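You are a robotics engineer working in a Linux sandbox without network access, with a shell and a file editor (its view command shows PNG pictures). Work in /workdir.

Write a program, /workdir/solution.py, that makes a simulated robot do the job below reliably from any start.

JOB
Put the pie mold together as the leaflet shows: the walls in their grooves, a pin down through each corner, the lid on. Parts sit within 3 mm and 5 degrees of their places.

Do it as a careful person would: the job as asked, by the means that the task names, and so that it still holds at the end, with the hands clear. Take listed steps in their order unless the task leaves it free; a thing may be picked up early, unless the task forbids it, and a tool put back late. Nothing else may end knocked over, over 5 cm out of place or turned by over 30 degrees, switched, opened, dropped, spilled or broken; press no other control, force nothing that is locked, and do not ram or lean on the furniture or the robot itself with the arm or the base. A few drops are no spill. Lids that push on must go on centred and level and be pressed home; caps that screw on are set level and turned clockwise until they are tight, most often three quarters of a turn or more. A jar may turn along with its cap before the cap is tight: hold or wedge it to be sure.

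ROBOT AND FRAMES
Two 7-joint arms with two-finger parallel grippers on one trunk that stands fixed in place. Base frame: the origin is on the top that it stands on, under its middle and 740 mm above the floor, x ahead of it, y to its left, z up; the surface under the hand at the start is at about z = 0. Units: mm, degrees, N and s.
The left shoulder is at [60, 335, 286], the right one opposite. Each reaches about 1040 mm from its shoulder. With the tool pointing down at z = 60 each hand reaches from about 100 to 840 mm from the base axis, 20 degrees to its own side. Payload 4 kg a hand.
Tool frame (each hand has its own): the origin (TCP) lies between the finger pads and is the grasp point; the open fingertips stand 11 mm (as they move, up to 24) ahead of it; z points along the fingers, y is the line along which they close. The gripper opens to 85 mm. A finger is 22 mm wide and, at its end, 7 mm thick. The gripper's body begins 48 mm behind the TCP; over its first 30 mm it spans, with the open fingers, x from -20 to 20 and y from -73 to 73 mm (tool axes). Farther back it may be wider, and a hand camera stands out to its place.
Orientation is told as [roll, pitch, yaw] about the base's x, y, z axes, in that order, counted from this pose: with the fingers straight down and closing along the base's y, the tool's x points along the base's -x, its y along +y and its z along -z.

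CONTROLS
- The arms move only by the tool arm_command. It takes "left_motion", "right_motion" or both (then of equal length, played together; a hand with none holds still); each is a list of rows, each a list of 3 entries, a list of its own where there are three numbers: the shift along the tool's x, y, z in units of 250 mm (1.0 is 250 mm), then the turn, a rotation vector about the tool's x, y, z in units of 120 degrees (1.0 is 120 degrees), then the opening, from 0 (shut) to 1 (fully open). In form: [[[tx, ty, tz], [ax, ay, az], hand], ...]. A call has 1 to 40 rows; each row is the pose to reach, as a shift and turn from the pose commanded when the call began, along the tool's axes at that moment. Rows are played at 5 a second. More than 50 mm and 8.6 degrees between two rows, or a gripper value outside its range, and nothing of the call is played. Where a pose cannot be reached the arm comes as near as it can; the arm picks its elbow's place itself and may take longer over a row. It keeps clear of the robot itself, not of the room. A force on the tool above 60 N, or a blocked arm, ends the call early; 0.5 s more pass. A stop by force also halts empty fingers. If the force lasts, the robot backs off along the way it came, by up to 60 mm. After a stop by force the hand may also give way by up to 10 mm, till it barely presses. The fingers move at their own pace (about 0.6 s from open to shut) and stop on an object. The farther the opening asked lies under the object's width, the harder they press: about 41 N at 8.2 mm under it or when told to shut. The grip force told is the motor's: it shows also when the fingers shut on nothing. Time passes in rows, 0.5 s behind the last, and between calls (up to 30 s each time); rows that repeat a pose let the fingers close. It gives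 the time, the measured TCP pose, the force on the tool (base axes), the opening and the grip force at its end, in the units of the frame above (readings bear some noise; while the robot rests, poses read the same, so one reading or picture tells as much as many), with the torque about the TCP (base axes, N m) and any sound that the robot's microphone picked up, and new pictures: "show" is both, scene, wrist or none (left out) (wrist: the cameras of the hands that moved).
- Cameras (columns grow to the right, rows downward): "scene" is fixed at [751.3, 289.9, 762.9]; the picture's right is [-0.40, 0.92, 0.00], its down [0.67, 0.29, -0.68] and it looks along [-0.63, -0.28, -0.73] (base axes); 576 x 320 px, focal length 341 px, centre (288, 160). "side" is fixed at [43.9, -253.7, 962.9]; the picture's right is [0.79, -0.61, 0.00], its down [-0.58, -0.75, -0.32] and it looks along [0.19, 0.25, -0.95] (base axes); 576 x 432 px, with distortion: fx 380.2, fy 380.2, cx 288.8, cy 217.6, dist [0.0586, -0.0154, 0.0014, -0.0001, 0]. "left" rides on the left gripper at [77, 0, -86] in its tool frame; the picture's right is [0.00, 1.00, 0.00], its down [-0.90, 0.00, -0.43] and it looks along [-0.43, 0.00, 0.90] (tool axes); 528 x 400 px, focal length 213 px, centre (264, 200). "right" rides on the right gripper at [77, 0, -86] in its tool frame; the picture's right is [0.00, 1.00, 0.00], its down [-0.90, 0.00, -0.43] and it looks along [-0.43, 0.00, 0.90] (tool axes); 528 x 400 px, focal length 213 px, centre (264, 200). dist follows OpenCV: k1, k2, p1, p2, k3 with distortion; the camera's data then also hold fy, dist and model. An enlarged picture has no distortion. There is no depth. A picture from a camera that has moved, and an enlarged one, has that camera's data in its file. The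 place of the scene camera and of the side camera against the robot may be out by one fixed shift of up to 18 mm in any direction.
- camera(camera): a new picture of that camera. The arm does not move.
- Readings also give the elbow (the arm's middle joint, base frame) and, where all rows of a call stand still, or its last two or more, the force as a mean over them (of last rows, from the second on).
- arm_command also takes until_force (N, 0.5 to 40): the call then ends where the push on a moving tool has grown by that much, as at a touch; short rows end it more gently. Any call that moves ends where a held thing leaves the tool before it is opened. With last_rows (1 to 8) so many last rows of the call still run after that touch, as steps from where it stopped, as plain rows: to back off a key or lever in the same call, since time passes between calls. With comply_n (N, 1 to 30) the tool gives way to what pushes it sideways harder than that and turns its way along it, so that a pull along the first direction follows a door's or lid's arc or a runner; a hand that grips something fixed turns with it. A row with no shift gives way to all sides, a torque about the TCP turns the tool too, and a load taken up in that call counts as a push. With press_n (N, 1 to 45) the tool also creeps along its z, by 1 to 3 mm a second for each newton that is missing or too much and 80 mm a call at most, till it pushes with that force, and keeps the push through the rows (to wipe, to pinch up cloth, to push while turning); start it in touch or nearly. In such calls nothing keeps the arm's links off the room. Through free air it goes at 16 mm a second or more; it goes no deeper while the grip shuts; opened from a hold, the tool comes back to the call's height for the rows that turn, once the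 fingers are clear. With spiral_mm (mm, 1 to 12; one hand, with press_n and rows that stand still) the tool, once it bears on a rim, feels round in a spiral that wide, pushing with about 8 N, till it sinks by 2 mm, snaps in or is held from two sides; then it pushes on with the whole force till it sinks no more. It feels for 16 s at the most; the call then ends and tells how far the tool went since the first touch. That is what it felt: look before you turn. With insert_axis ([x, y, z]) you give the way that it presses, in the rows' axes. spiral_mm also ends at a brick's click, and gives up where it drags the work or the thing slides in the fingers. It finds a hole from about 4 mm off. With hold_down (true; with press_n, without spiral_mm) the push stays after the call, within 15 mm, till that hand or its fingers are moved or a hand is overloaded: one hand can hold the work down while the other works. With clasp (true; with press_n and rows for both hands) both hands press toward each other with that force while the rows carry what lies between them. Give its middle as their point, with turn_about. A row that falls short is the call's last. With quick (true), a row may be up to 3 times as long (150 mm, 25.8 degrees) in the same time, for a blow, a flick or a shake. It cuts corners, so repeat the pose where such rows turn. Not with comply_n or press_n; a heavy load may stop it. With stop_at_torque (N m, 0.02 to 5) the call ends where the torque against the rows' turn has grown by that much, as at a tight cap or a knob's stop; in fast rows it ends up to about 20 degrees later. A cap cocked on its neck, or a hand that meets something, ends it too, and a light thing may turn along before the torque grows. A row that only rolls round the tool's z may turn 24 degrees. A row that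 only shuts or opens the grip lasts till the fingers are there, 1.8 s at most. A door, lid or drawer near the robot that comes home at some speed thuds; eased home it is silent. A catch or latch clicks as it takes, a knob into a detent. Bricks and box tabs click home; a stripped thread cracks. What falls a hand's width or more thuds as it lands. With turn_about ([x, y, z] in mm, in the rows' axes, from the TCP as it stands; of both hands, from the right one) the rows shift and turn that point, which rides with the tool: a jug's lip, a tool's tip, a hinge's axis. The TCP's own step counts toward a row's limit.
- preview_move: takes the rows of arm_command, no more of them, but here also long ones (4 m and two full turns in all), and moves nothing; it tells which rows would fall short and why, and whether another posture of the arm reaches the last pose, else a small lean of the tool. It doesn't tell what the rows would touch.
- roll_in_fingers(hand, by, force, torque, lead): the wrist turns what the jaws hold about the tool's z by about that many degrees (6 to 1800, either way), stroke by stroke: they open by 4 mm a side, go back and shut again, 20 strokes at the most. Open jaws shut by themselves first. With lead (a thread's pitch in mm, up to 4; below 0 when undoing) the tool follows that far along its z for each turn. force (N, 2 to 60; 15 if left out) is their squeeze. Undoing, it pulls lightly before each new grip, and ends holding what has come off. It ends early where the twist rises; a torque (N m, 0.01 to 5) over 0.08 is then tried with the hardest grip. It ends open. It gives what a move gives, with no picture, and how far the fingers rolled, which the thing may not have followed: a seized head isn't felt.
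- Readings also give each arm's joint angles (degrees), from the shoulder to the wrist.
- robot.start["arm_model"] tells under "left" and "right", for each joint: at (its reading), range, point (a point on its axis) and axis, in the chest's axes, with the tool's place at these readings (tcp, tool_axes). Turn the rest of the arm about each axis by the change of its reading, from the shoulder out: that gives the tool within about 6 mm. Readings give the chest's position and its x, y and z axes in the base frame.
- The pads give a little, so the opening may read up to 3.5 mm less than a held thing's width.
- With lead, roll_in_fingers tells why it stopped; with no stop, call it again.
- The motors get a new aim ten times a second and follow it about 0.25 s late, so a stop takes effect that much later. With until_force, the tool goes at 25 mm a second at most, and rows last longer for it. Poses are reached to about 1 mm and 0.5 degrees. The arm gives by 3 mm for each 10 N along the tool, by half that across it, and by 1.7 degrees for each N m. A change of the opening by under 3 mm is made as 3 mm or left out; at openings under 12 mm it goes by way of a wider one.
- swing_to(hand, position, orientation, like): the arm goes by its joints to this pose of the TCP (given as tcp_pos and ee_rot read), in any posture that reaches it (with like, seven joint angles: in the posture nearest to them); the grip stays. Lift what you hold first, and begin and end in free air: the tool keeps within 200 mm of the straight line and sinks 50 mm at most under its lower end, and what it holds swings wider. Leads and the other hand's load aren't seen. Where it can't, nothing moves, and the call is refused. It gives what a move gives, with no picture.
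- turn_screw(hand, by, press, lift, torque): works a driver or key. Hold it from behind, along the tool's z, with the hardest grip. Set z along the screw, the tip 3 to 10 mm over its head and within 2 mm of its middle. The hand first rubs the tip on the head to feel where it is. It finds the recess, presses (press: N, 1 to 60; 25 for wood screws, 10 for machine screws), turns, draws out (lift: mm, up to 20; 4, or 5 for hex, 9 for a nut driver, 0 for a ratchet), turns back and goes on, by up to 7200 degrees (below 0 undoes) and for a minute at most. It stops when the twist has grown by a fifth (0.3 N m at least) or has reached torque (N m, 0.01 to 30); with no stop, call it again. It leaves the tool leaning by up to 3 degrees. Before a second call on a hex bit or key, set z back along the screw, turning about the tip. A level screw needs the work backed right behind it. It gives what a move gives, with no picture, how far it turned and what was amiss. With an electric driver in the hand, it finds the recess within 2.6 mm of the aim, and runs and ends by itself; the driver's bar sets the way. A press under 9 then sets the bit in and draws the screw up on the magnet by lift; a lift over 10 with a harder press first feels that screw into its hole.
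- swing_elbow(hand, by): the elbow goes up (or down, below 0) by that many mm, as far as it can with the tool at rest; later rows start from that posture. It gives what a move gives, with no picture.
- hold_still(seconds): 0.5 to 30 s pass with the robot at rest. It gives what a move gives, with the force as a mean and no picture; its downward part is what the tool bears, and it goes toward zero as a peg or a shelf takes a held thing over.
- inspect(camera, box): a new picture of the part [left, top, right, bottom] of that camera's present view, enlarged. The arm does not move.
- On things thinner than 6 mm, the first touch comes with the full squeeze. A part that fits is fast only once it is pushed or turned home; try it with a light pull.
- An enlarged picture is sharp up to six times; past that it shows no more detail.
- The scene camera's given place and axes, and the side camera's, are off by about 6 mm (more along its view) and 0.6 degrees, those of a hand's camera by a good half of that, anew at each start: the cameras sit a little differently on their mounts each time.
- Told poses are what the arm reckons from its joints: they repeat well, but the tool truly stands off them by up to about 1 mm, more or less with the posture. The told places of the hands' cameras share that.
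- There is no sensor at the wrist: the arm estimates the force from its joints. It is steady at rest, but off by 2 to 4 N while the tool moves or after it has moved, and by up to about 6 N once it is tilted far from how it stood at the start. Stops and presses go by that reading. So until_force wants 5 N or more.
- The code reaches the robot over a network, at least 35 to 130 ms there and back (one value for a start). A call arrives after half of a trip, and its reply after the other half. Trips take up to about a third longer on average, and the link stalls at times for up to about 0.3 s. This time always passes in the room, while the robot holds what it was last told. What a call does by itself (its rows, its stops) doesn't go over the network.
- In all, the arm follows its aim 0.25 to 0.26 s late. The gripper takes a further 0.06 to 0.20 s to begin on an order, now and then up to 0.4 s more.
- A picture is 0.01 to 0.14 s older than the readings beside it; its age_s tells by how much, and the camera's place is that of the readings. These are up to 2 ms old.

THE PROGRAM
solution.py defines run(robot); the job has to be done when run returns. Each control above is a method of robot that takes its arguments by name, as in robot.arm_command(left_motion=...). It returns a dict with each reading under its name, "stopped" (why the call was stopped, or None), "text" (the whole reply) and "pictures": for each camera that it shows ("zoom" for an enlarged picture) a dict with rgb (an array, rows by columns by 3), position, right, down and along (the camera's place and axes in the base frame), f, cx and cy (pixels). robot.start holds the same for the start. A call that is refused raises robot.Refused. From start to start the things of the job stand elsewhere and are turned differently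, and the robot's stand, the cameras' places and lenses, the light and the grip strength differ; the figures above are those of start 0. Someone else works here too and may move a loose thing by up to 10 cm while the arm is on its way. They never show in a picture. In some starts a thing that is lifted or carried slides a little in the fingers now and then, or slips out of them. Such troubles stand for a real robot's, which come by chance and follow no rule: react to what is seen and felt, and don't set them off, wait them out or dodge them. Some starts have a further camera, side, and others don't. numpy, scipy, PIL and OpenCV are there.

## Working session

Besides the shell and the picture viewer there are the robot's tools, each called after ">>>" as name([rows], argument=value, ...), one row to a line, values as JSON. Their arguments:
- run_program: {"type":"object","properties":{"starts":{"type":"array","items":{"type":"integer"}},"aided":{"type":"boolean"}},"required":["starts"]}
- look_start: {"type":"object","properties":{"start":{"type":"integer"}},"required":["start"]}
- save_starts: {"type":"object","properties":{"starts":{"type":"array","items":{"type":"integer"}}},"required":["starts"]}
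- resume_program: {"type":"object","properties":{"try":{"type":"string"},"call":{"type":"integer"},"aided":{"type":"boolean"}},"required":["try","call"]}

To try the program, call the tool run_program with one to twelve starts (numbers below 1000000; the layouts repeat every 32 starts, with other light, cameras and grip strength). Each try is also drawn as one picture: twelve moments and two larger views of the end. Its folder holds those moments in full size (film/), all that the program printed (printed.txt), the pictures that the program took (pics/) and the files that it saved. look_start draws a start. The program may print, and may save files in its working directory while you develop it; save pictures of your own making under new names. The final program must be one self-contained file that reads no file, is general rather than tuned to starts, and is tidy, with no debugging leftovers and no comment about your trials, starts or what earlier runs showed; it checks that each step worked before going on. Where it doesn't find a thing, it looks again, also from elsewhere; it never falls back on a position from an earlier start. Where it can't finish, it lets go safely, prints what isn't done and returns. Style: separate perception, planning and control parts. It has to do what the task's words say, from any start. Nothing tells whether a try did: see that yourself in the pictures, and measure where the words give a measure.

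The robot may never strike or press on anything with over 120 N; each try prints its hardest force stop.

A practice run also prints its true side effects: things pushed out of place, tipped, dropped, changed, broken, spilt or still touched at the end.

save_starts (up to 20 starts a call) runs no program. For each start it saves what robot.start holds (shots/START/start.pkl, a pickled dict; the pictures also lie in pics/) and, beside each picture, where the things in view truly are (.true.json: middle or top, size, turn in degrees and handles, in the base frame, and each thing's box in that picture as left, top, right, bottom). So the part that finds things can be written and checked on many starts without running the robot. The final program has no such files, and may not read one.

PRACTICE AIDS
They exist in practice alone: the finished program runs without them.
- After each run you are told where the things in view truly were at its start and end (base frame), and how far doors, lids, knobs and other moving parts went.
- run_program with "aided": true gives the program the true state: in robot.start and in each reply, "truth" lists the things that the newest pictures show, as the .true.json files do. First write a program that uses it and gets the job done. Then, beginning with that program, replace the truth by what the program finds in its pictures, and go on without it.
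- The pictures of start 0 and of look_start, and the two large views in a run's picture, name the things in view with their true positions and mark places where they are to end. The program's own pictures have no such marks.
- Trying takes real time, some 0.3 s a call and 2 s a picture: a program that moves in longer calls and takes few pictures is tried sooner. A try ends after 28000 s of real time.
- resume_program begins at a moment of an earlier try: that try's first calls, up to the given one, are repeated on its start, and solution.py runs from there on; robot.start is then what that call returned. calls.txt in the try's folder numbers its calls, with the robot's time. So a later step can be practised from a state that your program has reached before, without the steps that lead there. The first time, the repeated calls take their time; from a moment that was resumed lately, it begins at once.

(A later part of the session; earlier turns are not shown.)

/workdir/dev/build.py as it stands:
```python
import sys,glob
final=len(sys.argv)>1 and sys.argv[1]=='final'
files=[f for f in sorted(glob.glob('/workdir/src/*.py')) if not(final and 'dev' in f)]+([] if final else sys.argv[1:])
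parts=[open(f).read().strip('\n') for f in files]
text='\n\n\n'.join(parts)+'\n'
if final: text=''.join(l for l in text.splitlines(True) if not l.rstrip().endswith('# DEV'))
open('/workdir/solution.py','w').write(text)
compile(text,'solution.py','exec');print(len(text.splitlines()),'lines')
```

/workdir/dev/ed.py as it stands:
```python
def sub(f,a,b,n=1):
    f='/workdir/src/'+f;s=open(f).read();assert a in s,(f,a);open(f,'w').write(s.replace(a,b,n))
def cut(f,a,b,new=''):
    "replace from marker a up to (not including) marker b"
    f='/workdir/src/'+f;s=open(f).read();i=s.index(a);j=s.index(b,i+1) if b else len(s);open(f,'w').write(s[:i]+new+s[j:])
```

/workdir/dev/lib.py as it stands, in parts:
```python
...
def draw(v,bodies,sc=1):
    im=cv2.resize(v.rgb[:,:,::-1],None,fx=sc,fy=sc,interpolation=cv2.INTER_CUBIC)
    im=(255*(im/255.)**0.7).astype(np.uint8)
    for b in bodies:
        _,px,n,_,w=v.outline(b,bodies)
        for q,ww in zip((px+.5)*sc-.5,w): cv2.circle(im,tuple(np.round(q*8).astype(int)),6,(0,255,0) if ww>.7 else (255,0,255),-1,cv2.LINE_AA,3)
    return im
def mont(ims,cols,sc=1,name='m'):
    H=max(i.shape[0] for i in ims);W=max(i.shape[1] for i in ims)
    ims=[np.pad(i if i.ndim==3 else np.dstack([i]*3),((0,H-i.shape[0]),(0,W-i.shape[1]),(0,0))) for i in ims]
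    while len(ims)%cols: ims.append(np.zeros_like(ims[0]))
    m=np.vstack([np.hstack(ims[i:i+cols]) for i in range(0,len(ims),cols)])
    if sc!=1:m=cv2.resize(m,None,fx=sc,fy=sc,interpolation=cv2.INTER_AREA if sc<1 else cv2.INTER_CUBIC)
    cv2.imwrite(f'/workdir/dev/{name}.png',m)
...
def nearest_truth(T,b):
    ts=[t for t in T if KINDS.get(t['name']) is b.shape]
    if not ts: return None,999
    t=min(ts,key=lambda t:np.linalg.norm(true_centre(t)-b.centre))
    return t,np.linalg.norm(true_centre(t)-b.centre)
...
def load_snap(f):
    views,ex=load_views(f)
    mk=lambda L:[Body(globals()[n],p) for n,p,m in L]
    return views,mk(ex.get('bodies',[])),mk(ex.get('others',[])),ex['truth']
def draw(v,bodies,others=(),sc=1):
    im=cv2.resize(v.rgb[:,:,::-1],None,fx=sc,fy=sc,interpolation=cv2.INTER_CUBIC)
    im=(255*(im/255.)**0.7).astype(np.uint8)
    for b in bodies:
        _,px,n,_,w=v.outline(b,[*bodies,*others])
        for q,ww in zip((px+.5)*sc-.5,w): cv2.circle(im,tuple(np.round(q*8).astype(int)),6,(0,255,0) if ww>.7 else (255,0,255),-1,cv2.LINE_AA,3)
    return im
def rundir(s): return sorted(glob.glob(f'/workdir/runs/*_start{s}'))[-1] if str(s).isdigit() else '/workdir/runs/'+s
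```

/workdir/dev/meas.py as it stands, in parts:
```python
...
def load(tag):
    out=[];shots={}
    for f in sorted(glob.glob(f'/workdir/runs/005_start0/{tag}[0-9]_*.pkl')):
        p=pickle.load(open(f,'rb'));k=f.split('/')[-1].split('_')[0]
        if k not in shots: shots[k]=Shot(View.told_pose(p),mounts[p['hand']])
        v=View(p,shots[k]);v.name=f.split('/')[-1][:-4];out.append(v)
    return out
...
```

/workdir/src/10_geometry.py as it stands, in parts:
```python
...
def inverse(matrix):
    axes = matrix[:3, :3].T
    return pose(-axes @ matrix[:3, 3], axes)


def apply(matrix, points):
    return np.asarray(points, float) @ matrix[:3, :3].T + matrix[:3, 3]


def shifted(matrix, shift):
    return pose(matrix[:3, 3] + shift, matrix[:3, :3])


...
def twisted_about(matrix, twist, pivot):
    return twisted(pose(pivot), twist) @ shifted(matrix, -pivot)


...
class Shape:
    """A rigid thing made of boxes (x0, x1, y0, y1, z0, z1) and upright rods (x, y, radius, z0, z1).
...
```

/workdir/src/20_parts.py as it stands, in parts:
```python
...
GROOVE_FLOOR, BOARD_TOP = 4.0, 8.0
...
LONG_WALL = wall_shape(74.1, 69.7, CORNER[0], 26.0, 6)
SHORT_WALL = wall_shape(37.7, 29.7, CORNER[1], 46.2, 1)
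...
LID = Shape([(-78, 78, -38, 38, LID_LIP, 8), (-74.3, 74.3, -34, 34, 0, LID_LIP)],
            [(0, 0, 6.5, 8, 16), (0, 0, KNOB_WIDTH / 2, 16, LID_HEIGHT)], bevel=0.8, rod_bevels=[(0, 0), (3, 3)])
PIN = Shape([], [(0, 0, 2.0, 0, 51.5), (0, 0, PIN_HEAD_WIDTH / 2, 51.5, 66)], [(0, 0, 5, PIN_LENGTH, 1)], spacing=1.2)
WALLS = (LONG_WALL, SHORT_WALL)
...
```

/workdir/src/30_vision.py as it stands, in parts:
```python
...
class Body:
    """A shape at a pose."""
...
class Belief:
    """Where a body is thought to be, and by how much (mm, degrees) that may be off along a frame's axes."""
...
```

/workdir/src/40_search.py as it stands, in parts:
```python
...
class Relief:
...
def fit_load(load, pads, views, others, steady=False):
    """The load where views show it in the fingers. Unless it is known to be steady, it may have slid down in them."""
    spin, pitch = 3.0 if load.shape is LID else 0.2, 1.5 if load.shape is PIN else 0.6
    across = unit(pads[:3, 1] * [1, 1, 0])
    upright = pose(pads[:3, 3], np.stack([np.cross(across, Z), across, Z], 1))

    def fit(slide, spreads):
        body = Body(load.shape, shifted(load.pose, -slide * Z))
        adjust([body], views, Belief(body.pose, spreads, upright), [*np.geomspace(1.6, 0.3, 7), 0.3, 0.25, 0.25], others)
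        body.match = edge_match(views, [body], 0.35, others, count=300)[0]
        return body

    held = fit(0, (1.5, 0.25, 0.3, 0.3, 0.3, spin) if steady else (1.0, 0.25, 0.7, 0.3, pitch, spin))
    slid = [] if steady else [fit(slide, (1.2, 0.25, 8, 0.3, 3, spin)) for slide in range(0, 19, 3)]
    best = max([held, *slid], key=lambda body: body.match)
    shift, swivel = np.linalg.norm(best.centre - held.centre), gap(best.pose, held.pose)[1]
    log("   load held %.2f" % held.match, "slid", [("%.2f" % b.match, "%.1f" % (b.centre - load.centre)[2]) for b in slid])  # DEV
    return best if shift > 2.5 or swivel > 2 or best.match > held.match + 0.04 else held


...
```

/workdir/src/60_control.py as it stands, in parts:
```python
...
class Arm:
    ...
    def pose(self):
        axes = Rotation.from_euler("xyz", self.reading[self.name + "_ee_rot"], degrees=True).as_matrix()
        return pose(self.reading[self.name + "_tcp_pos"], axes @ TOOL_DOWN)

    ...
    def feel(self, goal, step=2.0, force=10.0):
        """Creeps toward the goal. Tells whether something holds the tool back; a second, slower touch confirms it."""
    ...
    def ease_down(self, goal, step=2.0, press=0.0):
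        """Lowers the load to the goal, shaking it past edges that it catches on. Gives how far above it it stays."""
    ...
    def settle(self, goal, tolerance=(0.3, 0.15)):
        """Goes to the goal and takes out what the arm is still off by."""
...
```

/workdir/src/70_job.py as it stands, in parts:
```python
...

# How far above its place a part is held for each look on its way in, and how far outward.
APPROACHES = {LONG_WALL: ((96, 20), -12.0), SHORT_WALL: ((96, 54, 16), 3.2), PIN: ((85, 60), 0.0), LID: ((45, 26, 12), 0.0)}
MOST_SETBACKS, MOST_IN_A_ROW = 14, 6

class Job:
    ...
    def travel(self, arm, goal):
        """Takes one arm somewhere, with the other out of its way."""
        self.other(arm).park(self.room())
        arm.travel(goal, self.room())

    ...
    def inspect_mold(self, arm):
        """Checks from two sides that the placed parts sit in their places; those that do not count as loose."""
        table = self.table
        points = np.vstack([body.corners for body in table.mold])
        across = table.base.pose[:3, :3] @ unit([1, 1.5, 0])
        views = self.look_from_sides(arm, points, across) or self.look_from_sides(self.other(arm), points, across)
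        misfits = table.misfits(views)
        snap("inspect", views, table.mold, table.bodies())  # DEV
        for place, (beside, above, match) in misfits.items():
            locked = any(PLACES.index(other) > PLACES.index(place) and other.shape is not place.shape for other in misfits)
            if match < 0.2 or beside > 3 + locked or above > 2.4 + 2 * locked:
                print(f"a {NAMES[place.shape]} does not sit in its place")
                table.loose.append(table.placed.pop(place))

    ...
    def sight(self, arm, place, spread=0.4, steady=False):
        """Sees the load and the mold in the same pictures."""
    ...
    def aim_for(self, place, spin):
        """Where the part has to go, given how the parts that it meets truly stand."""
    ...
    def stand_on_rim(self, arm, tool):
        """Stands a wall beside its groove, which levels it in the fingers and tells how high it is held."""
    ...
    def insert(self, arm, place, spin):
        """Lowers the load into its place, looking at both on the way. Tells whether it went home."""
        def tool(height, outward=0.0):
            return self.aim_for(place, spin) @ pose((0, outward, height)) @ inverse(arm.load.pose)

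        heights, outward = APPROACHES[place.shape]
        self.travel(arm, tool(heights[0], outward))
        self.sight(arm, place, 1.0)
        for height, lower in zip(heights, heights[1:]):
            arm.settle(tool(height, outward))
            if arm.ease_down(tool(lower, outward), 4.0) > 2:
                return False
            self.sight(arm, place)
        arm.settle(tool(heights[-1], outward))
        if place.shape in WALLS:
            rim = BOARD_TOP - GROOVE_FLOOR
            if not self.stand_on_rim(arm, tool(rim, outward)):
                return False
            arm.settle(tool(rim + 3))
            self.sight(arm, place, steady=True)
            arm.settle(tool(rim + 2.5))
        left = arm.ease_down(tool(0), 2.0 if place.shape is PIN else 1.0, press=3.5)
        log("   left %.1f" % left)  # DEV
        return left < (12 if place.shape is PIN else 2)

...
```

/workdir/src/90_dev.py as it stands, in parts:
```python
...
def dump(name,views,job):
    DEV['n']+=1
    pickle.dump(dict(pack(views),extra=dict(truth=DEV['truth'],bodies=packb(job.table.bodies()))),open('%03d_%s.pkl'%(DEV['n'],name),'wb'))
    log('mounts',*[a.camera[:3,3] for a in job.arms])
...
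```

```bash
cd /workdir && cat src/60_control.py src/90_dev.py; cat dev/L dev/lib.py dev/show.py dev/show2.py; ls runs dev
```

```text
# ======================================================================================
# Control: moving one arm and its camera
# ======================================================================================

PARKED_JOINTS = np.array([0.0, 0, 0, 38, 0, 108, 0])


class Setback(Exception):
    """A step did not work out; the job looks again and tries anew."""


class Arm:
    """One arm: what it was last told, what it last read, and what it holds."""

    def __init__(self, robot, name):
        self.robot, self.name, self.reading = robot, name, robot.start
        chest = pose(robot.start["chest position"], Rotation.from_matrix(np.array(robot.start["chest axes"]).T).as_matrix())
        self.chain = Chain(robot.start["arm_model"][name], chest)
        self.side = np.sign(self.chain.root[1])
        self.aim, self.grip, self.parked = self.pose, FULL_OPENING, False
        self.load, self.grasp = None, None
        picture = robot.start["pictures"][name]
        self.focal, self.middle = picture["f"], np.array([picture["cx"], picture["cy"]])
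        self.frame = np.array(picture["rgb"].shape[1::-1])
        self.camera = inverse(self.pose) @ View.told_pose(picture)

    @property
    def pose(self):
        axes = Rotation.from_euler("xyz", self.reading[self.name + "_ee_rot"], degrees=True).as_matrix()
        return pose(self.reading[self.name + "_tcp_pos"], axes @ TOOL_DOWN)

    @property
    def opening(self):
        return max(self.reading[self.name + "_opening"], 0.0)

    @property
    def force(self):
        return np.array(self.reading[self.name + "_wrist_force"])

    @property
    def joints(self):
        return np.array(self.reading[self.name + "_joint angles"])

    @property
    def hand(self):
        return Body(hand_shape(round(self.opening)), self.pose)

    @property
    def carried(self):
        """The load where it now is."""
        return Body(self.load.shape, self.pose @ self.load.pose)

    def rows(self, path):
        """Rows for a path; the turn stays continuous past half a turn."""
        rows, last = [], np.zeros(3)
        for place in path:
            local = inverse(self.aim) @ place
            spin = Rotation.from_matrix(local[:3, :3]).as_rotvec(degrees=True)
            last = min(spin, spin - 360 * unit(spin), key=lambda option: np.linalg.norm(option - last))
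            rows.append([(local[:3, 3] / 250).tolist(), (last / 120).tolist(), float(self.grip / FULL_OPENING)])
        return rows

    def can_follow(self, path):
        picked = path[::-1][::int(np.ceil(len(path) / 40))][::-1]
        try:
            reply = self.robot.preview_move(**{self.name + "_motion": self.rows(picked)})
        except self.robot.Refused as refusal:
            log("   preview refused", refusal)  # DEV
            return False
        if "fall short" in reply["text"]: log("   preview", reply["text"][:200], self.joints.round(), path[-1][:3, 3].round())  # DEV
        return "fall short" not in reply["text"]

    def follow(self, path, touching=False, **options):
        """Plays a path. Gives why it stopped early, or None."""
        while path:
            count = next((i for i, place in enumerate(path[:40]) if gap(self.aim, place)[1] > 100), min(40, len(path)))
            piece, path = path[:max(count, 1)], path[max(count, 1):]
            self.reading = self.robot.arm_command(**{self.name + "_motion": self.rows(piece)}, show="none", **options)
            stopped = self.reading["stopped"] or ("out of reach" if "out of reach" in self.reading["text"] else None)
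            if stopped:
                log("   stopped", self.name, stopped, self.pose[:3, 3], self.force)  # DEV
                self.aim = self.pose
                return stopped
            miss = twist_between(piece[-1], self.pose)
            self.aim = twisted(piece[-1], miss * (0 if touching else 1.0 if np.linalg.norm(miss[:3]) > 4 else 0.25))
        return None

    def move(self, goal, step=45.0):
        """Goes straight to the goal, through free air."""
        stopped = self.follow(straight(self.aim, goal, step))
        if stopped:
            raise Setback(f"the {self.name} arm was stopped: {stopped}")

    def feel(self, goal, step=2.0, force=10.0):
        """Creeps toward the goal. Tells whether something holds the tool back; a second, slower touch confirms it."""
        way, touched = unit(goal[:3, 3] - self.pose[:3, 3]), False
        while not touched and self.follow(straight(self.aim, goal, step), touching=True, until_force=force):
            touched = self.follow(straight(self.aim, goal, 1.0)[:10], touching=True, until_force=force)
        log("   feel", bool(touched), twist_between(goal, self.pose)[:3].round(1), self.force)  # DEV
        self.check_load()
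        return bool(touched) or (goal - self.pose)[:3, 3] @ way > 1.5

    def wiggle(self, middle, radius):
        """Circles outward and back in round a pose, level with the table."""
        radii = radius * np.interp(np.arange(28), (0, 10, 20, 27), (0.2, 1, 1, 0))
        self.follow([shifted(middle, size * turn(Z, 45 * i)[:, 0]) for i, size in enumerate(radii)], touching=True)
        log("   wiggle", twist_between(middle, self.pose)[:3].round(1), self.force)  # DEV

    def ease_down(self, goal, step=2.0, press=0.0):
        """Lowers the load to the goal, shaking it past edges that it catches on. Gives how far above it it stays."""
        def above():
            return self.pose[2, 3] - goal[2, 3]

        for radius in (0, 1.3, 2.2):
            if radius:
                self.wiggle(shifted(goal, max(above() - 2, 0) * Z), radius)
            self.feel(shifted(goal, -press * Z), step, 8.0)
            if above() < 1:
                break
        return above()

    def check_load(self):
        if self.load and self.opening < max(self.grasp.width - 4, 0.8):
            shape, self.load = self.load.shape, None
            raise Setback(f"a {NAMES[shape]} slipped out of the fingers")

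    def settle(self, goal, tolerance=(0.3, 0.15)):
        """Goes to the goal and takes out what the arm is still off by."""
        self.move(goal, 15.0)
        for _ in range(3):
            if (np.array(gap(self.pose, goal)) < tolerance).all():
                break
            self.aim = self.pose
            self.move(goal)

    def set_grip(self, opening):
        self.grip = float(np.clip(opening, 0, FULL_OPENING))
        self.follow([self.aim] * 5, touching=True)

    def swing(self, goal, like):
        """Goes by the joints; tells whether the arm got there."""
        angles = Rotation.from_matrix(goal[:3, :3] @ TOOL_DOWN).as_euler("xyz", degrees=True)
        try:
            self.reading = self.robot.swing_to(hand=self.name, position=goal[:3, 3].tolist(),
                                               orientation=angles.tolist(), like=like.tolist())
        except self.robot.Refused as refusal:
            log("   swing refused", self.name, refusal, self.joints.round(), like.round())  # DEV
            return False
        arrived = gap(self.pose, goal)[0] < 4 and not self.reading["stopped"]
        if not arrived: log("   swing failed", self.name, self.reading["text"][:200])  # DEV
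        self.aim = goal if arrived else self.pose
        return arrived

    def rise(self, height):
        """Lifts the hand and its load straight up until all is above the height."""
        lift = height - lowest(self.aim, self.opening, self.load)
        if lift > 1:
            self.follow(straight(self.aim, shifted(self.aim, lift * Z)))

    def withdraw(self):
        """Takes the hand, with what it still holds, up and out of whatever it is among."""
        if self.load and self.opening < max(self.grasp.width - 4, 0.8):
            self.load = None
        if not self.parked:
            self.aim = self.pose
            if not self.load and self.pose[2, 3] < 250:
                self.follow(straight(self.aim, backed_off(self.aim, 40), 10.0))
            if self.load and lowest(self.aim, self.opening, self.load) < 75:
                self.feel(shifted(self.aim, 60 * Z), 5.0, 20.0)
            self.rise(CRUISE + 30)

    def change_posture(self, goal, room):
        """Swings, high over the table, into the posture that suits the goal."""
        (posture,), _ = self.chain.postures([goal])
        if not self.parked:
            self.rise(300)
        for x, y in ((310, 200 * self.side), (330, 60 * self.side), (380, 300 * self.side)):
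            tools = [tool_down((x, y, 400 if self.load else 340), yaw) for yaw in range(0, 360, 15)]
            joints, strains = self.chain.postures(tools)
            best = np.argmin(strains + np.abs(joints[:, 6] - posture[6]) / 30)
            if room.clearance([tools[best]], self.opening, self.load) > 20 and self.swing(tools[best], joints[best]):
                self.parked = False
                return
        raise Setback(f"the {self.name} arm finds no way to its work")

    def travel(self, goal, room):
        """Goes to a goal in free air, round whatever is in the way."""
        for fresh_posture in (self.parked, True):
            if fresh_posture:
                self.change_posture(goal, room)
            for path in itertools.islice(plan_routes(self, goal, room), 4):
                if self.can_follow(path):
                    stopped = self.follow(path)
                    log("  travel", self.name, len(path), goal[:3, 3].round(), self.joints.round(), stopped or "")  # DEV
                    if stopped:
                        raise Setback(f"the {self.name} arm was stopped: {stopped}")
                    return
        raise Setback(f"the {self.name} arm finds no route")

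    def park(self, room):
        """Folds the arm up, out of the other's way."""
        if not self.parked:
            self.rise(300)
            joints = PARKED_JOINTS + [0, 0, 0, 0, 0, 0, np.clip(self.joints[6], -90, 90)]
            goal = self.chain.poses(joints)[0]
            if not self.swing(goal, joints):
                self.change_posture(tool_down((330, 200 * self.side, 340), 150 * self.side), room)
                if not self.swing(goal, joints):
                    raise Setback(f"the {self.name} arm cannot be folded up")
            self.parked = True

    def pixels(self, tool, points):
        """Where the points show in the camera's whole picture with the tool at a pose, and their depths."""
        local = apply(inverse(tool @ self.camera), points)
        depth = np.maximum(local[:, 2:], 30)
        return self.middle + self.focal * local[:, :2] / depth, depth

    def frame_round(self, points, margin):
        """The part of the picture that holds the points with margin (mm) round them."""
        pixels, depth = self.pixels(self.pose, points)
        pad = margin * self.focal / depth
        low, high = np.clip((pixels - pad).min(0), 0, self.frame), np.clip((pixels + pad).max(0), 0, self.frame)
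        size = self.frame * np.clip(((high - low) / self.frame).max(), 1 / 5.5, 1)
        corner = np.clip((low + high - size) / 2, 0, self.frame - size)
        return [*corner, *(corner + size)]

    def pictures(self, boxes):
        """Views of parts of the camera's picture, once the arm rests."""
        self.reading = self.robot.hold_still(seconds=0.5)
        self.check_load()
        shot = Shot(self.pose @ self.camera, [self.hand])
        return [View(self.robot.inspect(camera=self.name, box=[int(round(edge)) for edge in box])["pictures"]["zoom"], shot)
                for box in boxes]

    def look_at(self, *point_sets, margin=12.0):
        return self.pictures([self.frame_round(points, margin) for points in point_sets])

    def calibrate(self):
        """Finds how the camera sits on the hand."""
        if self.opening < FULL_OPENING - 1:
            self.set_grip(FULL_OPENING)
        lines = apply(self.pose, OPEN_FINGERS.skeleton)
        views = self.look_at(*(lines[side * OPEN_FINGERS.skeleton[:, 1] > 0] for side in (1, -1)))
        views[0].shot.hand.clear()
        self.camera = self.camera @ camera_error(views, self.pose)

    def look_round(self):
        """Views of all that the fingers leave free, and of the whole picture."""
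        return self.pictures([np.tile(self.frame, 2) * box for box in ((0, 0, 0.59, 0.59), (0.41, 0, 1, 0.59), (0, 0, 1, 1))])
import pickle, time
np.set_printoptions(suppress=True,precision=2,linewidth=200)
TAG={BASE:'base',LONG_WALL:'long',SHORT_WALL:'short',LID:'lid',PIN:'pin',LEAFLET:'leaf'}
TRUE={BASE:'pie mold base',LONG_WALL:'long mold wall',SHORT_WALL:'short mold wall',LID:'pie mold lid',PIN:'corner pin',LEAFLET:'leaflet'}
DEV=dict(n=0,truth=[],calls=0,file=None,t0=time.process_time())
def dev_start(robot):
    DEV.update(n=0,truth=robot.start.get('truth') or [],calls=0,file=open('log.txt','w'))
    for name in ('arm_command','hold_still','swing_to','inspect','preview_move','swing_elbow','camera'):
        def wrap(f):
            def g(**k):
                r=f(**k);DEV['calls']+=1
                for t in r.get('truth') or []:
                    same=[o for o in DEV['truth'] if o['name']==t['name']]
                    DEV['truth']=[o for o in DEV['truth'] if not(o['name']==t['name'] and np.linalg.norm(np.array(o['centre'])-t['centre'])<25)]+[t]
                return r
            return g
        try: setattr(robot,name,wrap(getattr(robot,name)))
        except Exception as e: print('wrap',e)
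def log(*a):
    if DEV['file']: print('%4d %3.0f'%(DEV['calls'],time.process_time()-DEV['t0']),*a,file=DEV['file'],flush=True)
def descr(b):
    s='%s %.2f %s yaw=%.1f lean=%.1f'%(TAG[b.shape],b.match,np.round(b.centre,1),heading(b.pose[:3,0]),b.lean)
    ts=[t for t in DEV['truth'] if t['name']==TRUE[b.shape]]
    if ts and b.shape is not LEAFLET:
        t=min(ts,key=lambda t:np.linalg.norm(b.centre-t['centre']))
        dy=(heading(b.pose[:3,0])-t['yaw'])%360-180
        if b.shape in (BASE,LID): dy=(dy+90)%180-90
        s+=' <%s %.0f t%d>'%(np.round(b.centre-t['centre'],1),0 if b.shape is PIN else dy,t['tilt'])
    return s
def pack(views):
    shots=list(dict.fromkeys(v.shot for v in views))
    return dict(shots=[dict(told=s.pose,hand=[(b.pose,0,round(-2*b.shape.high[5][1])) for b in s.hand[:1]]) for s in shots],
      views=[dict(png=cv2.imencode('.png',v.rgb)[1],f=v.focal,cx=v.middle[0]+.5,cy=v.middle[1]+.5,shot=shots.index(v.shot)) for v in views])
SHAPES={v:k for k,v in globals().items() if isinstance(v,Shape)}
def packb(bodies): return [(SHAPES.get(b.shape),b.pose,b.match) for b in bodies if b.shape in SHAPES]
def dump(name,views,job):
    DEV['n']+=1
    pickle.dump(dict(pack(views),extra=dict(truth=DEV['truth'],bodies=packb(job.table.bodies()))),open('%03d_%s.pkl'%(DEV['n'],name),'wb'))
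    log('mounts',*[a.camera[:3,3] for a in job.arms])
def snap(name,views,bodies,others):
    DEV['n']+=1
    pickle.dump(dict(pack(views),extra=dict(truth=DEV['truth'],bodies=packb(bodies),others=packb([o for o in others if o not in bodies]))),open('%03d_%s.pkl'%(DEV['n'],name),'wb'))
    log('   snap',DEV['n'],name)
#!/bin/bash
# L start [from] [to]  : compact log
d=$(ls -d /workdir/runs/*_start$1 | tail -1)
grep -vE "travel|snap|load held|stopped" $d/log.txt | awk -v a=${2:-0} -v b=${3:-99999} '$1>=a && $1<=b' | sed -E 's/ +/ /g; s/\[ /[/g; s/ \]/]/g; s/^ ?([0-9]+) [0-9]+/\1/' | cut -c1-${W:-170}
import os
os.environ['OMP_NUM_THREADS']='1';os.environ['OPENBLAS_NUM_THREADS']='1'
import pickle,glob,sys,re,time,json
for f in sorted(glob.glob('/workdir/src/[0-8]*.py')): exec(compile(open(f).read(),f,'exec'))
np.set_printoptions(suppress=True,precision=2,linewidth=170)
def load_views(f,cal=False):
    d=pickle.load(open(f,'rb'))
    shots=[Shot(s['told'],[Body(hand_shape(round(2*abs(h[1])) if len(h)==2 else h[2]),h[0]) for h in s['hand']]) for s in d['shots']]
    views=[View(dict(rgb=cv2.imdecode(v['png'],1),f=v['f'],cx=v['cx'],cy=v['cy']),shots[v['shot']]) for v in d['views']]
    if cal:
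        for m in set(s['mount'] for s in d['shots']):
            own=[sh for sh,s in zip(shots,d['shots']) if s['mount']==m];Es=[]
            for sh in own[:3]:
                v=min((v for v in views if v.shot is sh),key=lambda v:v.focal);h=sh.hand;sh.hand=[]
                Es.append(twist_between(np.eye(4),camera_error([v],h[0].pose)));sh.hand=h
            for sh in own: sh.pose=sh.pose@twisted(np.eye(4),np.median(Es,0))
    return views,d['extra']
def draw(v,bodies,sc=1):
    im=cv2.resize(v.rgb[:,:,::-1],None,fx=sc,fy=sc,interpolation=cv2.INTER_CUBIC)
    im=(255*(im/255.)**0.7).astype(np.uint8)
    for b in bodies:
        _,px,n,_,w=v.outline(b,bodies)
        for q,ww in zip((px+.5)*sc-.5,w): cv2.circle(im,tuple(np.round(q*8).astype(int)),6,(0,255,0) if ww>.7 else (255,0,255),-1,cv2.LINE_AA,3)
    return im
def mont(ims,cols,sc=1,name='m'):
    H=max(i.shape[0] for i in ims);W=max(i.shape[1] for i in ims)
    ims=[np.pad(i if i.ndim==3 else np.dstack([i]*3),((0,H-i.shape[0]),(0,W-i.shape[1]),(0,0))) for i in ims]
    while len(ims)%cols: ims.append(np.zeros_like(ims[0]))
    m=np.vstack([np.hstack(ims[i:i+cols]) for i in range(0,len(ims),cols)])
    if sc!=1:m=cv2.resize(m,None,fx=sc,fy=sc,interpolation=cv2.INTER_AREA if sc<1 else cv2.INTER_CUBIC)
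    cv2.imwrite(f'/workdir/dev/{name}.png',m)
KINDS={'pie mold base':BASE,'long mold wall':LONG_WALL,'short mold wall':SHORT_WALL,'pie mold lid':LID,'corner pin':PIN,'leaflet':LEAFLET}
TAG={BASE:'base',LONG_WALL:'long',SHORT_WALL:'short',LID:'lid',PIN:'pin',LEAFLET:'leaf'}
SURVEYS=(2,3,5,7,9,12,17,18,19,25,28,31)
FIXED=[Body(ARM_FOOT,pose((60,330,0))),Body(ARM_FOOT,pose((60,-330,0))),Body(TRUNK,pose())]
def true_centre(t):
    c=np.array(t['centre'],float)
    if t['name']=='leaflet': c=c+turn(Z,t['yaw'])@[0,-19,0]
    return c
def nearest_truth(T,b):
    ts=[t for t in T if KINDS.get(t['name']) is b.shape]
    if not ts: return None,999
    t=min(ts,key=lambda t:np.linalg.norm(true_centre(t)-b.centre))
    return t,np.linalg.norm(true_centre(t)-b.centre)
def descr(b):
    return '%s c=%s yaw=%.1f tilt=%.1f'%(TAG[b.shape],np.round(b.centre,1),heading(b.pose[:3,0]),angle_between(b.pose[:3,2],Z))
def log(*a): print(*a)
def snap(*a): pass
def load_snap(f):
    views,ex=load_views(f)
    mk=lambda L:[Body(globals()[n],p) for n,p,m in L]
    return views,mk(ex.get('bodies',[])),mk(ex.get('others',[])),ex['truth']
def draw(v,bodies,others=(),sc=1):
    im=cv2.resize(v.rgb[:,:,::-1],None,fx=sc,fy=sc,interpolation=cv2.INTER_CUBIC)
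    im=(255*(im/255.)**0.7).astype(np.uint8)
    for b in bodies:
        _,px,n,_,w=v.outline(b,[*bodies,*others])
        for q,ww in zip((px+.5)*sc-.5,w): cv2.circle(im,tuple(np.round(q*8).astype(int)),6,(0,255,0) if ww>.7 else (255,0,255),-1,cv2.LINE_AA,3)
    return im
def rundir(s): return sorted(glob.glob(f'/workdir/runs/*_start{s}'))[-1] if str(s).isdigit() else '/workdir/runs/'+s
exec(open('/workdir/dev/lib.py').read())
# show.py start cols scale n...
d=rundir(sys.argv[1]);ims=[]
for n in sys.argv[4:]:
    views,bodies,others,T=load_snap(glob.glob(f'{d}/{int(n):03d}_*.pkl')[0])
    for v in views:
        im=draw(v,bodies,others);cv2.putText(im,n,(5,20),0,.7,(255,255,0),2);ims.append(im)
mont(ims,int(sys.argv[2]),float(sys.argv[3]))
exec(open('/workdir/dev/lib.py').read())
# show2.py start scale n:view ...   raw + overlay side by side
d=rundir(sys.argv[1]);ims=[];sc=float(sys.argv[2])
for a in sys.argv[3:]:
    n,k=a.split(':')
    views,bodies,others,T=load_snap(glob.glob(f'{d}/{int(n):03d}_*.pkl')[0])
    ims+=[draw(views[int(k)],[],sc=sc),draw(views[int(k)],bodies,others,sc=sc)]
mont(ims,2)
dev:
L
P.pkl
S.pkl
build.py
c1.py
c2.py
common.py
d1.py
d2.py
d3.py
d4.py
dump.py
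e1.py
ed.py
ex.py
f1.py
f2.py
f3.py
f4.py
f5.py
f6.py
g.py
l2.py
lay.py
lib.py
m.png
m0.py
m1.png
m1.py
m2.py
meas.py
mont.py
mounts.pkl
o_b0_0.png
o_b0_1.png
o_b0_2.png
o_b1_0.png
o_b1_1.png
o_b1_2.png
o_b2_0.png
o_b2_1.png
o_b2_2.png
o_b3_0.png
o_b3_1.png
o_b3_2.png
o_b4_0.png
o_b4_1.png
o_b4_2.png
o_lid0_0.png
o_lid0_1.png
o_lid0_2.png
o_lid1_0.png
o_lid1_1.png
o_lid1_2.png
o_lid2_0.png
o_lid2_1.png
o_lid2_2.png
o_lid3_0.png
o_lid3_1.png
o_lid3_2.png
o_lw0_0.png
o_lw0_1.png
o_lw0_2.png
o_lw1_0.png
o_lw1_1.png
o_lw1_2.png
o_lw2_0.png
o_lw2_1.png
o_lw2_2.png
o_lw3_0.png
o_lw3_1.png
o_lw3_2.png
o_lw4_0.png
o_lw4_1.png
o_lw4_2.png
o_lw5_0.png
o_lw5_1.png
o_lw5_2.png
o_pin0_0.png
o_pin1_0.png
o_sw0_0.png
o_sw1_0.png
o_sw2_0.png
o_sw3_0.png
o_sw4_0.png
p1.py
p2.py
p3.py
p4.py
p5.py
p6.py
pf.py
r_lw.png
r_sw.png
show.py
show2.py
t1.py
v1.py
v2.py
v3.py
x_cal.py

runs:
003_start0
004_start0
005_start0
006_start0
007_start0
008_start0
009_start12
009_start17
009_start18
009_start19
009_start2
009_start25
009_start28
009_start3
009_start31
009_start5
009_start7
009_start9
010_start0
011_start0
012_start0
012_start10
012_start13
012_start16
012_start4
012_start6
013_start0
014_start0
015_start0
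015_start10
015_start4
015_start6
```

```bash
cd /workdir && ls runs/015_start4 | head -50; ls runs/015_start4/film; dev/L 4 | tail -60
```

```text
001_survey.pkl
002_refresh.pkl
003_hover.pkl
004_sight.pkl
005_sight.pkl
006_sight.pkl
007_inspect.pkl
008_refresh.pkl
009_hover.pkl
010_sight.pkl
011_sight.pkl
012_sight.pkl
013_inspect.pkl
014_refresh.pkl
015_hover.pkl
016_sight.pkl
017_sight.pkl
018_sight.pkl
019_sight.pkl
020_sight.pkl
021_sight.pkl
022_sight.pkl
023_sight.pkl
024_sight.pkl
025_inspect.pkl
026_survey.pkl
027_inspect.pkl
028_survey.pkl
029_inspect.pkl
030_survey.pkl
031_inspect.pkl
032_survey.pkl
calls.txt
film
film.png
log.txt
pics
printed.txt
solution.py
00_0s.png
01_29s.png
02_83s.png
03_108s.png
04_140s.png
05_180s.png
06_236s.png
07_294s.png
08_369s.png
09_483s.png
10_637s.png
11_767s.png
251 load short 0.48 [297.9 168.9 130.6] yaw=-22.3 lean=0.3 <[0.9 -0.1 -13.4] -0 t10> [-1.1 0.1 12. -0.1 -2.5 0.]
251 mold 0.51 base 0.00 [266.5 89.8 2.5] yaw=67.6 lean=0.3 <[0.5 -1.2 -1.5] -0 t0> rel [3.91 0.7 95.48 -0.14 -0.1 0.11]
256 feel False [0.2 -0. -0.4] [1.1 0.4 -0.6]
259 load short 0.45 [298.6 167.4 89.] yaw=-22.4 lean=0.6 <[1.6 -0.6 -13.] -0 t10> [-0.9 0.1 12. -0.1 -2.6 0.]
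259 mold 0.60 base 0.00 [266.8 90.2 2.9] yaw=67.7 lean=0.3 <[0.8 -0.8 -1.1] -0 t0> rel [2.54 -0.36 53.33 0.23 0.52 -0.02]
264 feel False [0.3 0.1 0.1] [0.4 -0.4 0.5]
267 load short 0.41 [298.9 167.8 51.4] yaw=-22.3 lean=0.4 <[0.9 -1.2 -12.6] -0 t10> [-0.7 0. 12. -0.1 -2.4 -0.]
267 mold 0.62 base 0.00 [266.4 90.2 3.1] yaw=67.7 lean=0.3 <[0.4 -0.8 -0.9] -0 t0> rel [3.41 -0.96 15.5 -0.16 0.05 0.05]
272 feel False [-0. 0.1 4.3] [-1.2 1.1 10.5]
272 rim: pitch 0.1 rise 7.7
273 feel False [0.5 0.2 -4.1] [0.6 -0.2 -1.8]
279 load short 0.46 [298.2 167.9 131.9] yaw=-22.4 lean=0.5 <[1.2 -1.1 -13.1] -0 t10> [-0.9 0.1 11.9 -0.1 -2.4 0.]
279 mold 0.51 base 0.00 [266.4 89.5 2.3] yaw=67.8 lean=0.3 <[0.4 -1.5 -1.7] -0 t0> rel [3.5 -0.43 96.98 -0.23 -0.04 -0.26]
284 feel False [-0.4 0.7 -0.1] [-0.3 -0.3 -0.1]
287 load short 0.43 [297.4 168.5 89.1] yaw=-21.9 lean=0.1 <[1.4 -0.5 -12.9] 0 t10> [-0.8 0.1 11.9 -0.1 -2.4 0.]
287 mold 0.58 base 0.00 [266.6 90. 3.1] yaw=67.7 lean=0.3 <[0.6 -1. -0.9] -0 t0> rel [3.51 1.06 53.22 0.37 -0.09 0.4]
292 feel False [-0. 0.1 0.2] [0.1 -0.7 -1.4]
295 load short 0.42 [299.2 167.6 51.7] yaw=-22.3 lean=2.5 <[2.2 -1.4 -13.3] -0 t10> [-0.5 0. 12.6 -0.1 -0.2 -0.1]
295 mold 0.60 base 0.00 [266.8 90.3 3.5] yaw=67.6 lean=0.3 <[0.8 -0.7 -0.5] -0 t0> rel [3.25 -1.98 15.29 -2.23 -0.1 0.11]
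300 feel False [0.4 -0.2 3.9] [0.6 1.6 7.6]
300 rim: pitch 0.5 rise 8.1
301 feel False [0.5 0.1 -3.9] [1.4 0.4 -1.6]
302 SETBACK a short wall does not go in
355 search mold [(np.float64(0.36473890578032064), array([266.08, 90.33, 34.59]))]
364 misfit long 0.56 [303.8 75.5 34.5] yaw=-112.4 lean=0.8 <[0.8 0.5 -2.5] -0 t0> [0.5 -0.1 0.6]
364 misfit long 0.21 [226.5 107.7 43.3] yaw=67.5 lean=2.2 <[-2.5 1.7 6.3] -1 t1> [2.7 11.2 0.2]
364 find ['lid 0.65 [356.9 -154.1 25.8] yaw=90.3 lean=0.4 <[-0.1 0.9 1.8] 0 t0>']
364 find ['pin 0.81 [212.2 -78.7 43.7] yaw=0.1 lean=2.3 <[1.2 0.3 1.7] 0 t2>', 'pin 0.74 [276.7 -78.7 42.7] yaw=0.1 lean=1.8 <[0.7 0.3 0.7] 0 t2>', 'pin 0.60 [192.8 274. 
364 find ['long 0.45 [194.6 120.3 7.7] yaw=67.8 lean=85.6 <[-0.4 0.3 -2.3] -0 t90>']
364 find ['short 0.46 [127.7 -228.7 34.6] yaw=-38.0 lean=1.0 <[0.7 0.3 1.6] -0 t0>']
364 mounts [80.31 -1.92 -91.64] [77.9 1.49 -88.73]
364 set down at [374. 50. 0.] 89.99999999999999
371 load short 0.30 [369.9 50.1 140.7] yaw=90.0 lean=0.5 <[-0.1 2.1 -13.3] 0 t12> [-0.7 -0.1 12.6 0.2 -0.2 0.1]
373 feel False [-0.3 -0.1 -0.5] [0.9 -1.1 -1.6]
374 feel False [-0.2 -0.8 0.3] [0.4 0.2 -1.3]
377 SETBACK no long wall is in reach
430 search mold [(np.float64(0.47576387055020636), array([266.37, 90.79, 33.54]))]
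439 misfit long 0.63 [304. 74.8 36.3] yaw=-112.2 lean=0.5 <[1. -0.2 -0.7] -0 t0> [0.1 0.1 0.6]
439 find ['lid 0.66 [356.8 -153.8 24.7] yaw=90.2 lean=0.2 <[-0.2 1.2 0.7] 0 t0>']
439 find ['pin 0.79 [210.7 -78. 43.5] yaw=-0.0 lean=1.3 <[-0.3 1. 1.5] 0 t2>', 'pin 0.74 [257.1 271.8 40.9] yaw=0.0 lean=1.2 <[0.1 1.8 -1.1] 0 t2>', 'pin 0.70 [275.6 -78.
439 find ['long 0.50 [194.6 120.6 6.9] yaw=67.8 lean=85.7 <[-0.4 0.6 -3.1] -0 t90>']
439 find ['short 0.45 [127.4 -228.7 34.] yaw=-38.1 lean=1.1 <[0.4 0.3 1.] -0 t0>', 'short 0.42 [370.4 37.3 34.5] yaw=90.8 lean=0.6 <[0.4 1.3 1.5] -0 t0>']
439 mounts [80.31 -1.92 -91.64] [77.9 1.49 -88.73]
439 SETBACK no long wall is in reach
490 search mold [(np.float64(0.5227673778086424), array([266.84, 88.47, 34.67]))]
498 misfit long 0.55 [302.9 74.1 36.] yaw=-112.5 lean=0.8 <[-0.1 -0.9 -1.] -1 t0> [0.8 0.7 0.6]
498 find ['lid 0.62 [357.5 -155.5 25.3] yaw=90.3 lean=0.7 <[0.5 -0.5 1.3] 0 t0>']
498 find ['pin 0.80 [212. -79.8 43.] yaw=-0.2 lean=1.4 <[1. -0.8 1.] 0 t2>', 'pin 0.77 [257.3 269.2 43.1] yaw=-0.0 lean=2.6 <[0.3 -0.8 1.1] 0 t2>', 'pin 0.74 [192.7 271.8
498 find ['long 0.53 [195.2 118.2 8.6] yaw=67.8 lean=84.7 <[0.2 -1.8 -1.4] -0 t90>']
498 find ['short 0.47 [127.9 -230.9 34.5] yaw=-38.3 lean=1.2 <[0.9 -1.9 1.5] -0 t0>', 'short 0.42 [370. 35.7 34.9] yaw=90.6 lean=1.0 <[0. -0.3 1.9] -0 t0>']
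498 mounts [80.31 -1.92 -91.64] [77.9 1.49 -88.73]
498 SETBACK no long wall is in reach
549 search mold [(np.float64(0.4859572058790623), array([268.08, 89.69, 34.16]))]
558 misfit long 0.63 [303.8 74.8 36.] yaw=-112.3 lean=0.5 <[0.8 -0.2 -1.] -0 t0> [0.1 0.1 0.6]
558 find ['lid 0.72 [356.5 -153.9 25.9] yaw=90.2 lean=0.5 <[-0.5 1.1 1.9] 0 t0>']
558 find ['pin 0.85 [211.8 -79. 42.9] yaw=0.0 lean=1.7 <[0.8 0. 0.9] 0 t2>', 'pin 0.77 [276.1 -78.4 42.5] yaw=0.1 lean=1.7 <[0.1 0.6 0.5] 0 t2>', 'pin 0.68 [258. 270.5 40
558 find ['long 0.52 [196.7 119.2 8.5] yaw=67.8 lean=88.3 <[1.7 -0.8 -1.5] -0 t90>']
558 find ['short 0.47 [127. -228.8 33.4] yaw=-38.1 lean=1.0 <[0. 0.2 0.4] -0 t0>', 'short 0.42 [371.1 36. 33.2] yaw=90.9 lean=0.2 <[1.1 0. 0.2] -0 t0>']
558 mounts [80.31 -1.92 -91.64] [77.9 1.49 -88.73]
558 SETBACK no long wall is in reach
```

View /workdir/start0/pics/000_side.png

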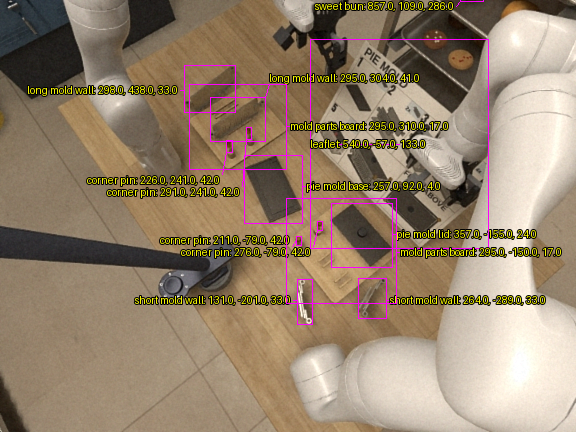

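```bash
cd /workdir && cat > /tmp/e.py <<'EOF'
exec(open('/workdir/dev/ed.py').read())
cut('70_job.py','# How far above its place a part is held','MOST_SETBACKS','''# The stops of a part on its way in: how far outward of its place and how far above it. A short wall comes
# down outside the long walls' knuckles and then slides in between them, so that their roundness guides it.
APPROACHES = {LONG_WALL: ((-12, 96), (-12, 20)), SHORT_WALL: ((17, 96), (17, 58), (17, 34), (3.2, 34), (3.2, 16)),
              PIN: ((0, 85), (0, 62)), LID: ((0, 45), (0, 26), (0, 13))}
''')
cut('70_job.py','        def tool(height, outward=0.0):','        left = arm.ease_down','''        def tool(outward, height):
            return self.aim_for(place, spin) @ pose((0, outward, height)) @ inverse(arm.load.pose)

        stops = APPROACHES[place.shape]
        self.travel(arm, tool(*stops[0]))
        self.sight(arm, place, 1.0)
        for stop, onward in zip(stops, stops[1:]):
            arm.settle(tool(*stop))
            if arm.feel(tool(*onward), 4.0 if onward[1] < stop[1] else 1.5, 8.0):
                return False
            self.sight(arm, place)
        arm.settle(tool(*stops[-1]))
        if place.shape in WALLS:
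            rim = BOARD_TOP - GROOVE_FLOOR
            if not self.stand_on_rim(arm, tool(stops[-1][0], rim)):
                return False
            arm.settle(tool(0, rim + 3))
            self.sight(arm, place, steady=True)
            arm.settle(tool(0, rim + 2.5))
''')
sub('70_job.py','left = arm.ease_down(tool(0),','left = arm.ease_down(tool(0, 0),')
sub('40_search.py','''    def fit(slide, spreads):
        body = Body(load.shape, shifted(load.pose, -slide * Z))
''','''    def fit(slide, tip, spreads):
        body = Body(load.shape, twisted_about(load.pose, np.concatenate([-slide * Z, tip * across]), pads[:3, 3]))
''')
sub('40_search.py','held = fit(0, (1.5','held = fit(0, 0, (1.5')
sub('40_search.py','''    slid = [] if steady else [fit(slide, (1.2, 0.25, 8, 0.3, 3, spin)) for slide in range(0, 19, 3)]
''','''    slid = [] if steady else [*(fit(slide, 0, (1.2, 0.25, 8, 0.3, 3, spin)) for slide in range(0, 19, 3)),
                              *(fit(0, tip, (1.2, 0.25, 2, 0.3, 5, spin)) for tip in (-15, -10, -5, 5, 10, 15))]
''')
sub('40_search.py','it may have slid down in them."""','it may have slid or tipped."""')
sub('70_job.py','if match < 0.2 or beside','if match < 0.28 or beside')
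EOF
python /tmp/e.py && cat dev/ed.py && python dev/build.py && python -c "import solution" && cat dev/pf.py dev/p6.py
```

```text
def sub(f,a,b,n=1):
    f='/workdir/src/'+f;s=open(f).read();assert a in s,(f,a);open(f,'w').write(s.replace(a,b,n))
def cut(f,a,b,new=''):
    "replace from marker a up to (not including) marker b"
    f='/workdir/src/'+f;s=open(f).read();i=s.index(a);j=s.index(b,i+1) if b else len(s);open(f,'w').write(s[:i]+new+s[j:])
1971 lines
# generic joint fit of shape parameters; items: dict(views, pose, belief, others)
def fit_params(mk,P0,items,sig,reaches=(1,.8,.6,.5,.4,.35,.3,.3,.25,.25,.25,.25)):
    P=dict(P0);names=list(P);sg=np.array([sig.get(n,0.7) for n in names])
    for it,reach in enumerate(reaches):
        S=mk(P);dS=[mk({**P,n:P[n]+1e-3}) for n in names]
        H=np.diag(sg**-2.);g=np.array([(P0[n]-P[n]) for n in names])/sg**2;rs=[]
        for I in items:
            b=Body(S,I['pose']);bel=I['belief']
            adjust([b],I['views'],bel,[reach]*3,I['others']);I['pose']=b.pose
            piv=b.pose[:3,3];A=np.zeros((6+len(P),)*2);v6=np.zeros(6+len(P));A[:6,:6]=bel.stiffness(piv);v6[:6]=A[:6,:6]@twist_between(b.pose,bel.anchor)
            for v in I['views']:
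                eye=apply(inverse(b.pose),v.eye);lp=b.shape.outline(eye)[0]
                keep=v.sees(apply(b.pose,lp),I['others'])
                pts,px,nm,dep,w=v.outline(b,I['others'])
                if len(pts)<10: continue
                sc=v.focal/dep;spread=np.maximum(reach*sc,.9);off,sure=v.edge_offsets(px,nm,spread)
                slope=-(nm*(px-v.middle)).sum(1,keepdims=True)/v.focal
                push=sc[:,None]*np.hstack([nm,slope])@v.shot.pose[:3,:3].T
                cols=[]
                for s in dS:
                    q=s.outline(eye)[0]
                    if len(q)!=len(lp): cols.append(np.zeros(len(pts)));continue
                    dq=((q-lp)[keep]/1e-3);dq[np.abs(dq).max(1)>5]=0
                    cols.append(((dq@b.pose[:3,:3].T)*push).sum(1))
                J=np.hstack([push,np.cross(pts-piv,push)*np.pi/180,np.array(cols).T])
                tr=w*sure/(0.5**2+(0.2*sc)**2)/4
                A+=(J.T*tr)@J;v6+=J.T@(tr*off);rs.append(np.average(sure,weights=w))
            K=np.linalg.inv(A[:6,:6]);H+=A[6:,6:]-A[6:,:6]@K@A[:6,6:];g+=v6[6:]-A[6:,:6]@K@v6[:6]
        for n,x in zip(names,np.linalg.solve(H,g)):P[n]+=x
    sd=np.sqrt(np.diag(np.linalg.inv(H)))
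    print('sure %.2f'%np.mean(rs),' '.join('%s %.2f(%.2f)'%(n,P[n],s) for n,s in zip(names,sd)))
    return P
exec(open('/workdir/dev/lib.py').read());exec(open('/workdir/dev/pf.py').read())
P0=dict(R=6.5,h0=50.,h1=66.,rt=5.,L=68.,r=2.2,z0=1.5)
def mk(P): return Shape([],[(0,0,P['r'],P['z0'],P['h0']),(0,0,P['R'],P['h0'],P['h1'])],[(0,0,P['rt'],P['L'],1)],spacing=1.0)
d=rundir(0);items=[]
for f in sorted(glob.glob(d+'/*.pkl')):
    n=int(os.path.basename(f)[:3]);kind=f[:-4].split('_')[-1]
    if kind not in('refresh','hover','sight') or n<28: continue
    views,bodies,others,T=load_snap(f);b=bodies[0]
    if b.shape is not PIN: continue
    t,e=nearest_truth(T,b)
    if t['tilt']>6 or e>15: continue
    p=shifted(b.pose,t['centre']-b.centre)
    if kind=='sight':
        views=views[-1:];tool=views[0].shot.hand[0].pose;p=shifted(p,-tool[:3,1]*apply(inverse(tool),apply(p,58*Z))[1])
    items.append(dict(n=n,kind=kind,views=views,pose=p,t=t,belief=Belief(p,(1,1,.7,2,2,1),pose(apply(p,34*Z))),others=[]if kind=='sight' else [Body(SOCKET,p)]))
P0['h0']=51.
P=fit_params(mk,P0,[I for I in items if I['kind']!='sight' and I['n']<45],dict(L=.01,h0=2,z0=2),(1,.8,.6,.5,.4,.3,.3,.3,.25,.25,.25,.25))
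for I in items:
    if I['kind']=='sight':
        fits=[]
        for dz in(-4,-2,0,2,4):
            b=Body(mk(P),shifted(I['pose'],dz*Z));adjust([b],I['views'],Belief(b.pose,(1,1,3,2,2,1),pose(apply(b.pose,34*Z))),[1,.7,.5,.4,.3,.3,.3]);b.match=edge_match(I['views'],[b],.25,count=300)[0];fits.append(b)
        I['pose']=max(fits,key=lambda b:b.match).pose;print(I['n'],np.round([b.match for b in fits],2))
P=fit_params(mk,P,[I for I in items if I['n']<45],dict(L=.01,h0=2,z0=2),(.6,.5,.4,.3,.3,.3,.25,.25,.25,.25))
S=mk(P);ims=[]
for I in items:
    b=Body(S,I['pose']);print(I['n'],I['kind'],apply(b.pose,34*Z)-I['t']['centre'],'%.1f'%b.lean,I['t']['tilt'])
for I in items[:3]:
    v=I['views'][0];b=Body(S,I['pose']);c=(v.project(b.centre)[0]*2.5).astype(int)
    ims+=[draw(v,bb,I['others'],sc=2.5)[max(c[1]-250,0):c[1]+400,max(c[0]-300,0):c[0]+160] for bb in([b],)]
mont(ims,3)
```

```bash
cd /workdir && cat > dev/p7.py <<'EOF'
exec(open('/workdir/dev/lib.py').read());exec(open('/workdir/dev/pf.py').read())
P0=dict(a=78.,b=38.,z0=5.,z1=8.,la=74.3,lb=34.,r=6.5,k0=16.,R=11.75,H=32.)
def mk(P): return Shape([(-P['a'],P['a'],-P['b'],P['b'],P['z0'],P['z1']),(-P['la'],P['la'],-P['lb'],P['lb'],0,P['z0'])],[(0,0,P['r'],P['z1'],P['k0']),(0,0,P['R'],P['k0'],P['H'])],bevel=.8,rod_bevels=[(0,0),(3,3)])
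d=rundir(0);items=[]
for f in sorted(glob.glob(d+'/*.pkl')):
    n=int(os.path.basename(f)[:3]);kind=f[:-4].split('_')[-1]
    if kind not in('refresh','hover','sight','inspect') or n<45: continue
    views,bodies,others,T=load_snap(f);b=bodies[-1 if kind=='inspect' else 0]
    if b.shape is not LID: continue
    t,e=nearest_truth(T,b);print(n,kind,b.centre-t['centre'],t['centre'],t['tilt'])
    p=shifted(b.pose,t['centre']-b.centre)
    items.append(dict(n=n,kind=kind,views=views,pose=p,t=t,belief=Belief(p,(1,1,.5,1,1,1),pose(apply(p,16*Z))),others=[]))
ims=[]
for I in items:
    v=I['views'][0];ims+=[draw(v,[Body(LID,I['pose'])],sc=1.3)]
mont(ims[:3]+ims[-3:],3)
pickle.dump([(I['n'],I['pose']) for I in items],open('/tmp/lid.pkl','wb'))
EOF
python dev/p7.py
```

```text
48 refresh [-0.84  0.05  0.49] [357.0, -155.0, 24.0] 0
49 hover [-0.76 -0.27  0.51] [357.0, -155.0, 24.0] 0
52 refresh [-0.42  0.1   0.6 ] [357.0, -155.0, 24.0] 0
53 hover [0.04 0.4  0.29] [357.0, -155.0, 24.0] 0
54 sight [-0.3  -0.3   1.32] [259.0, 90.0, 127.0] 1
55 sight [0.79 0.13 2.27] [258.0, 91.0, 107.0] 1
56 sight [ 0.73 -0.5   1.88] [257.0, 91.0, 93.0] 1
57 inspect [-0.03 -0.97  1.53] [258.0, 91.0, 79.0] 0
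```

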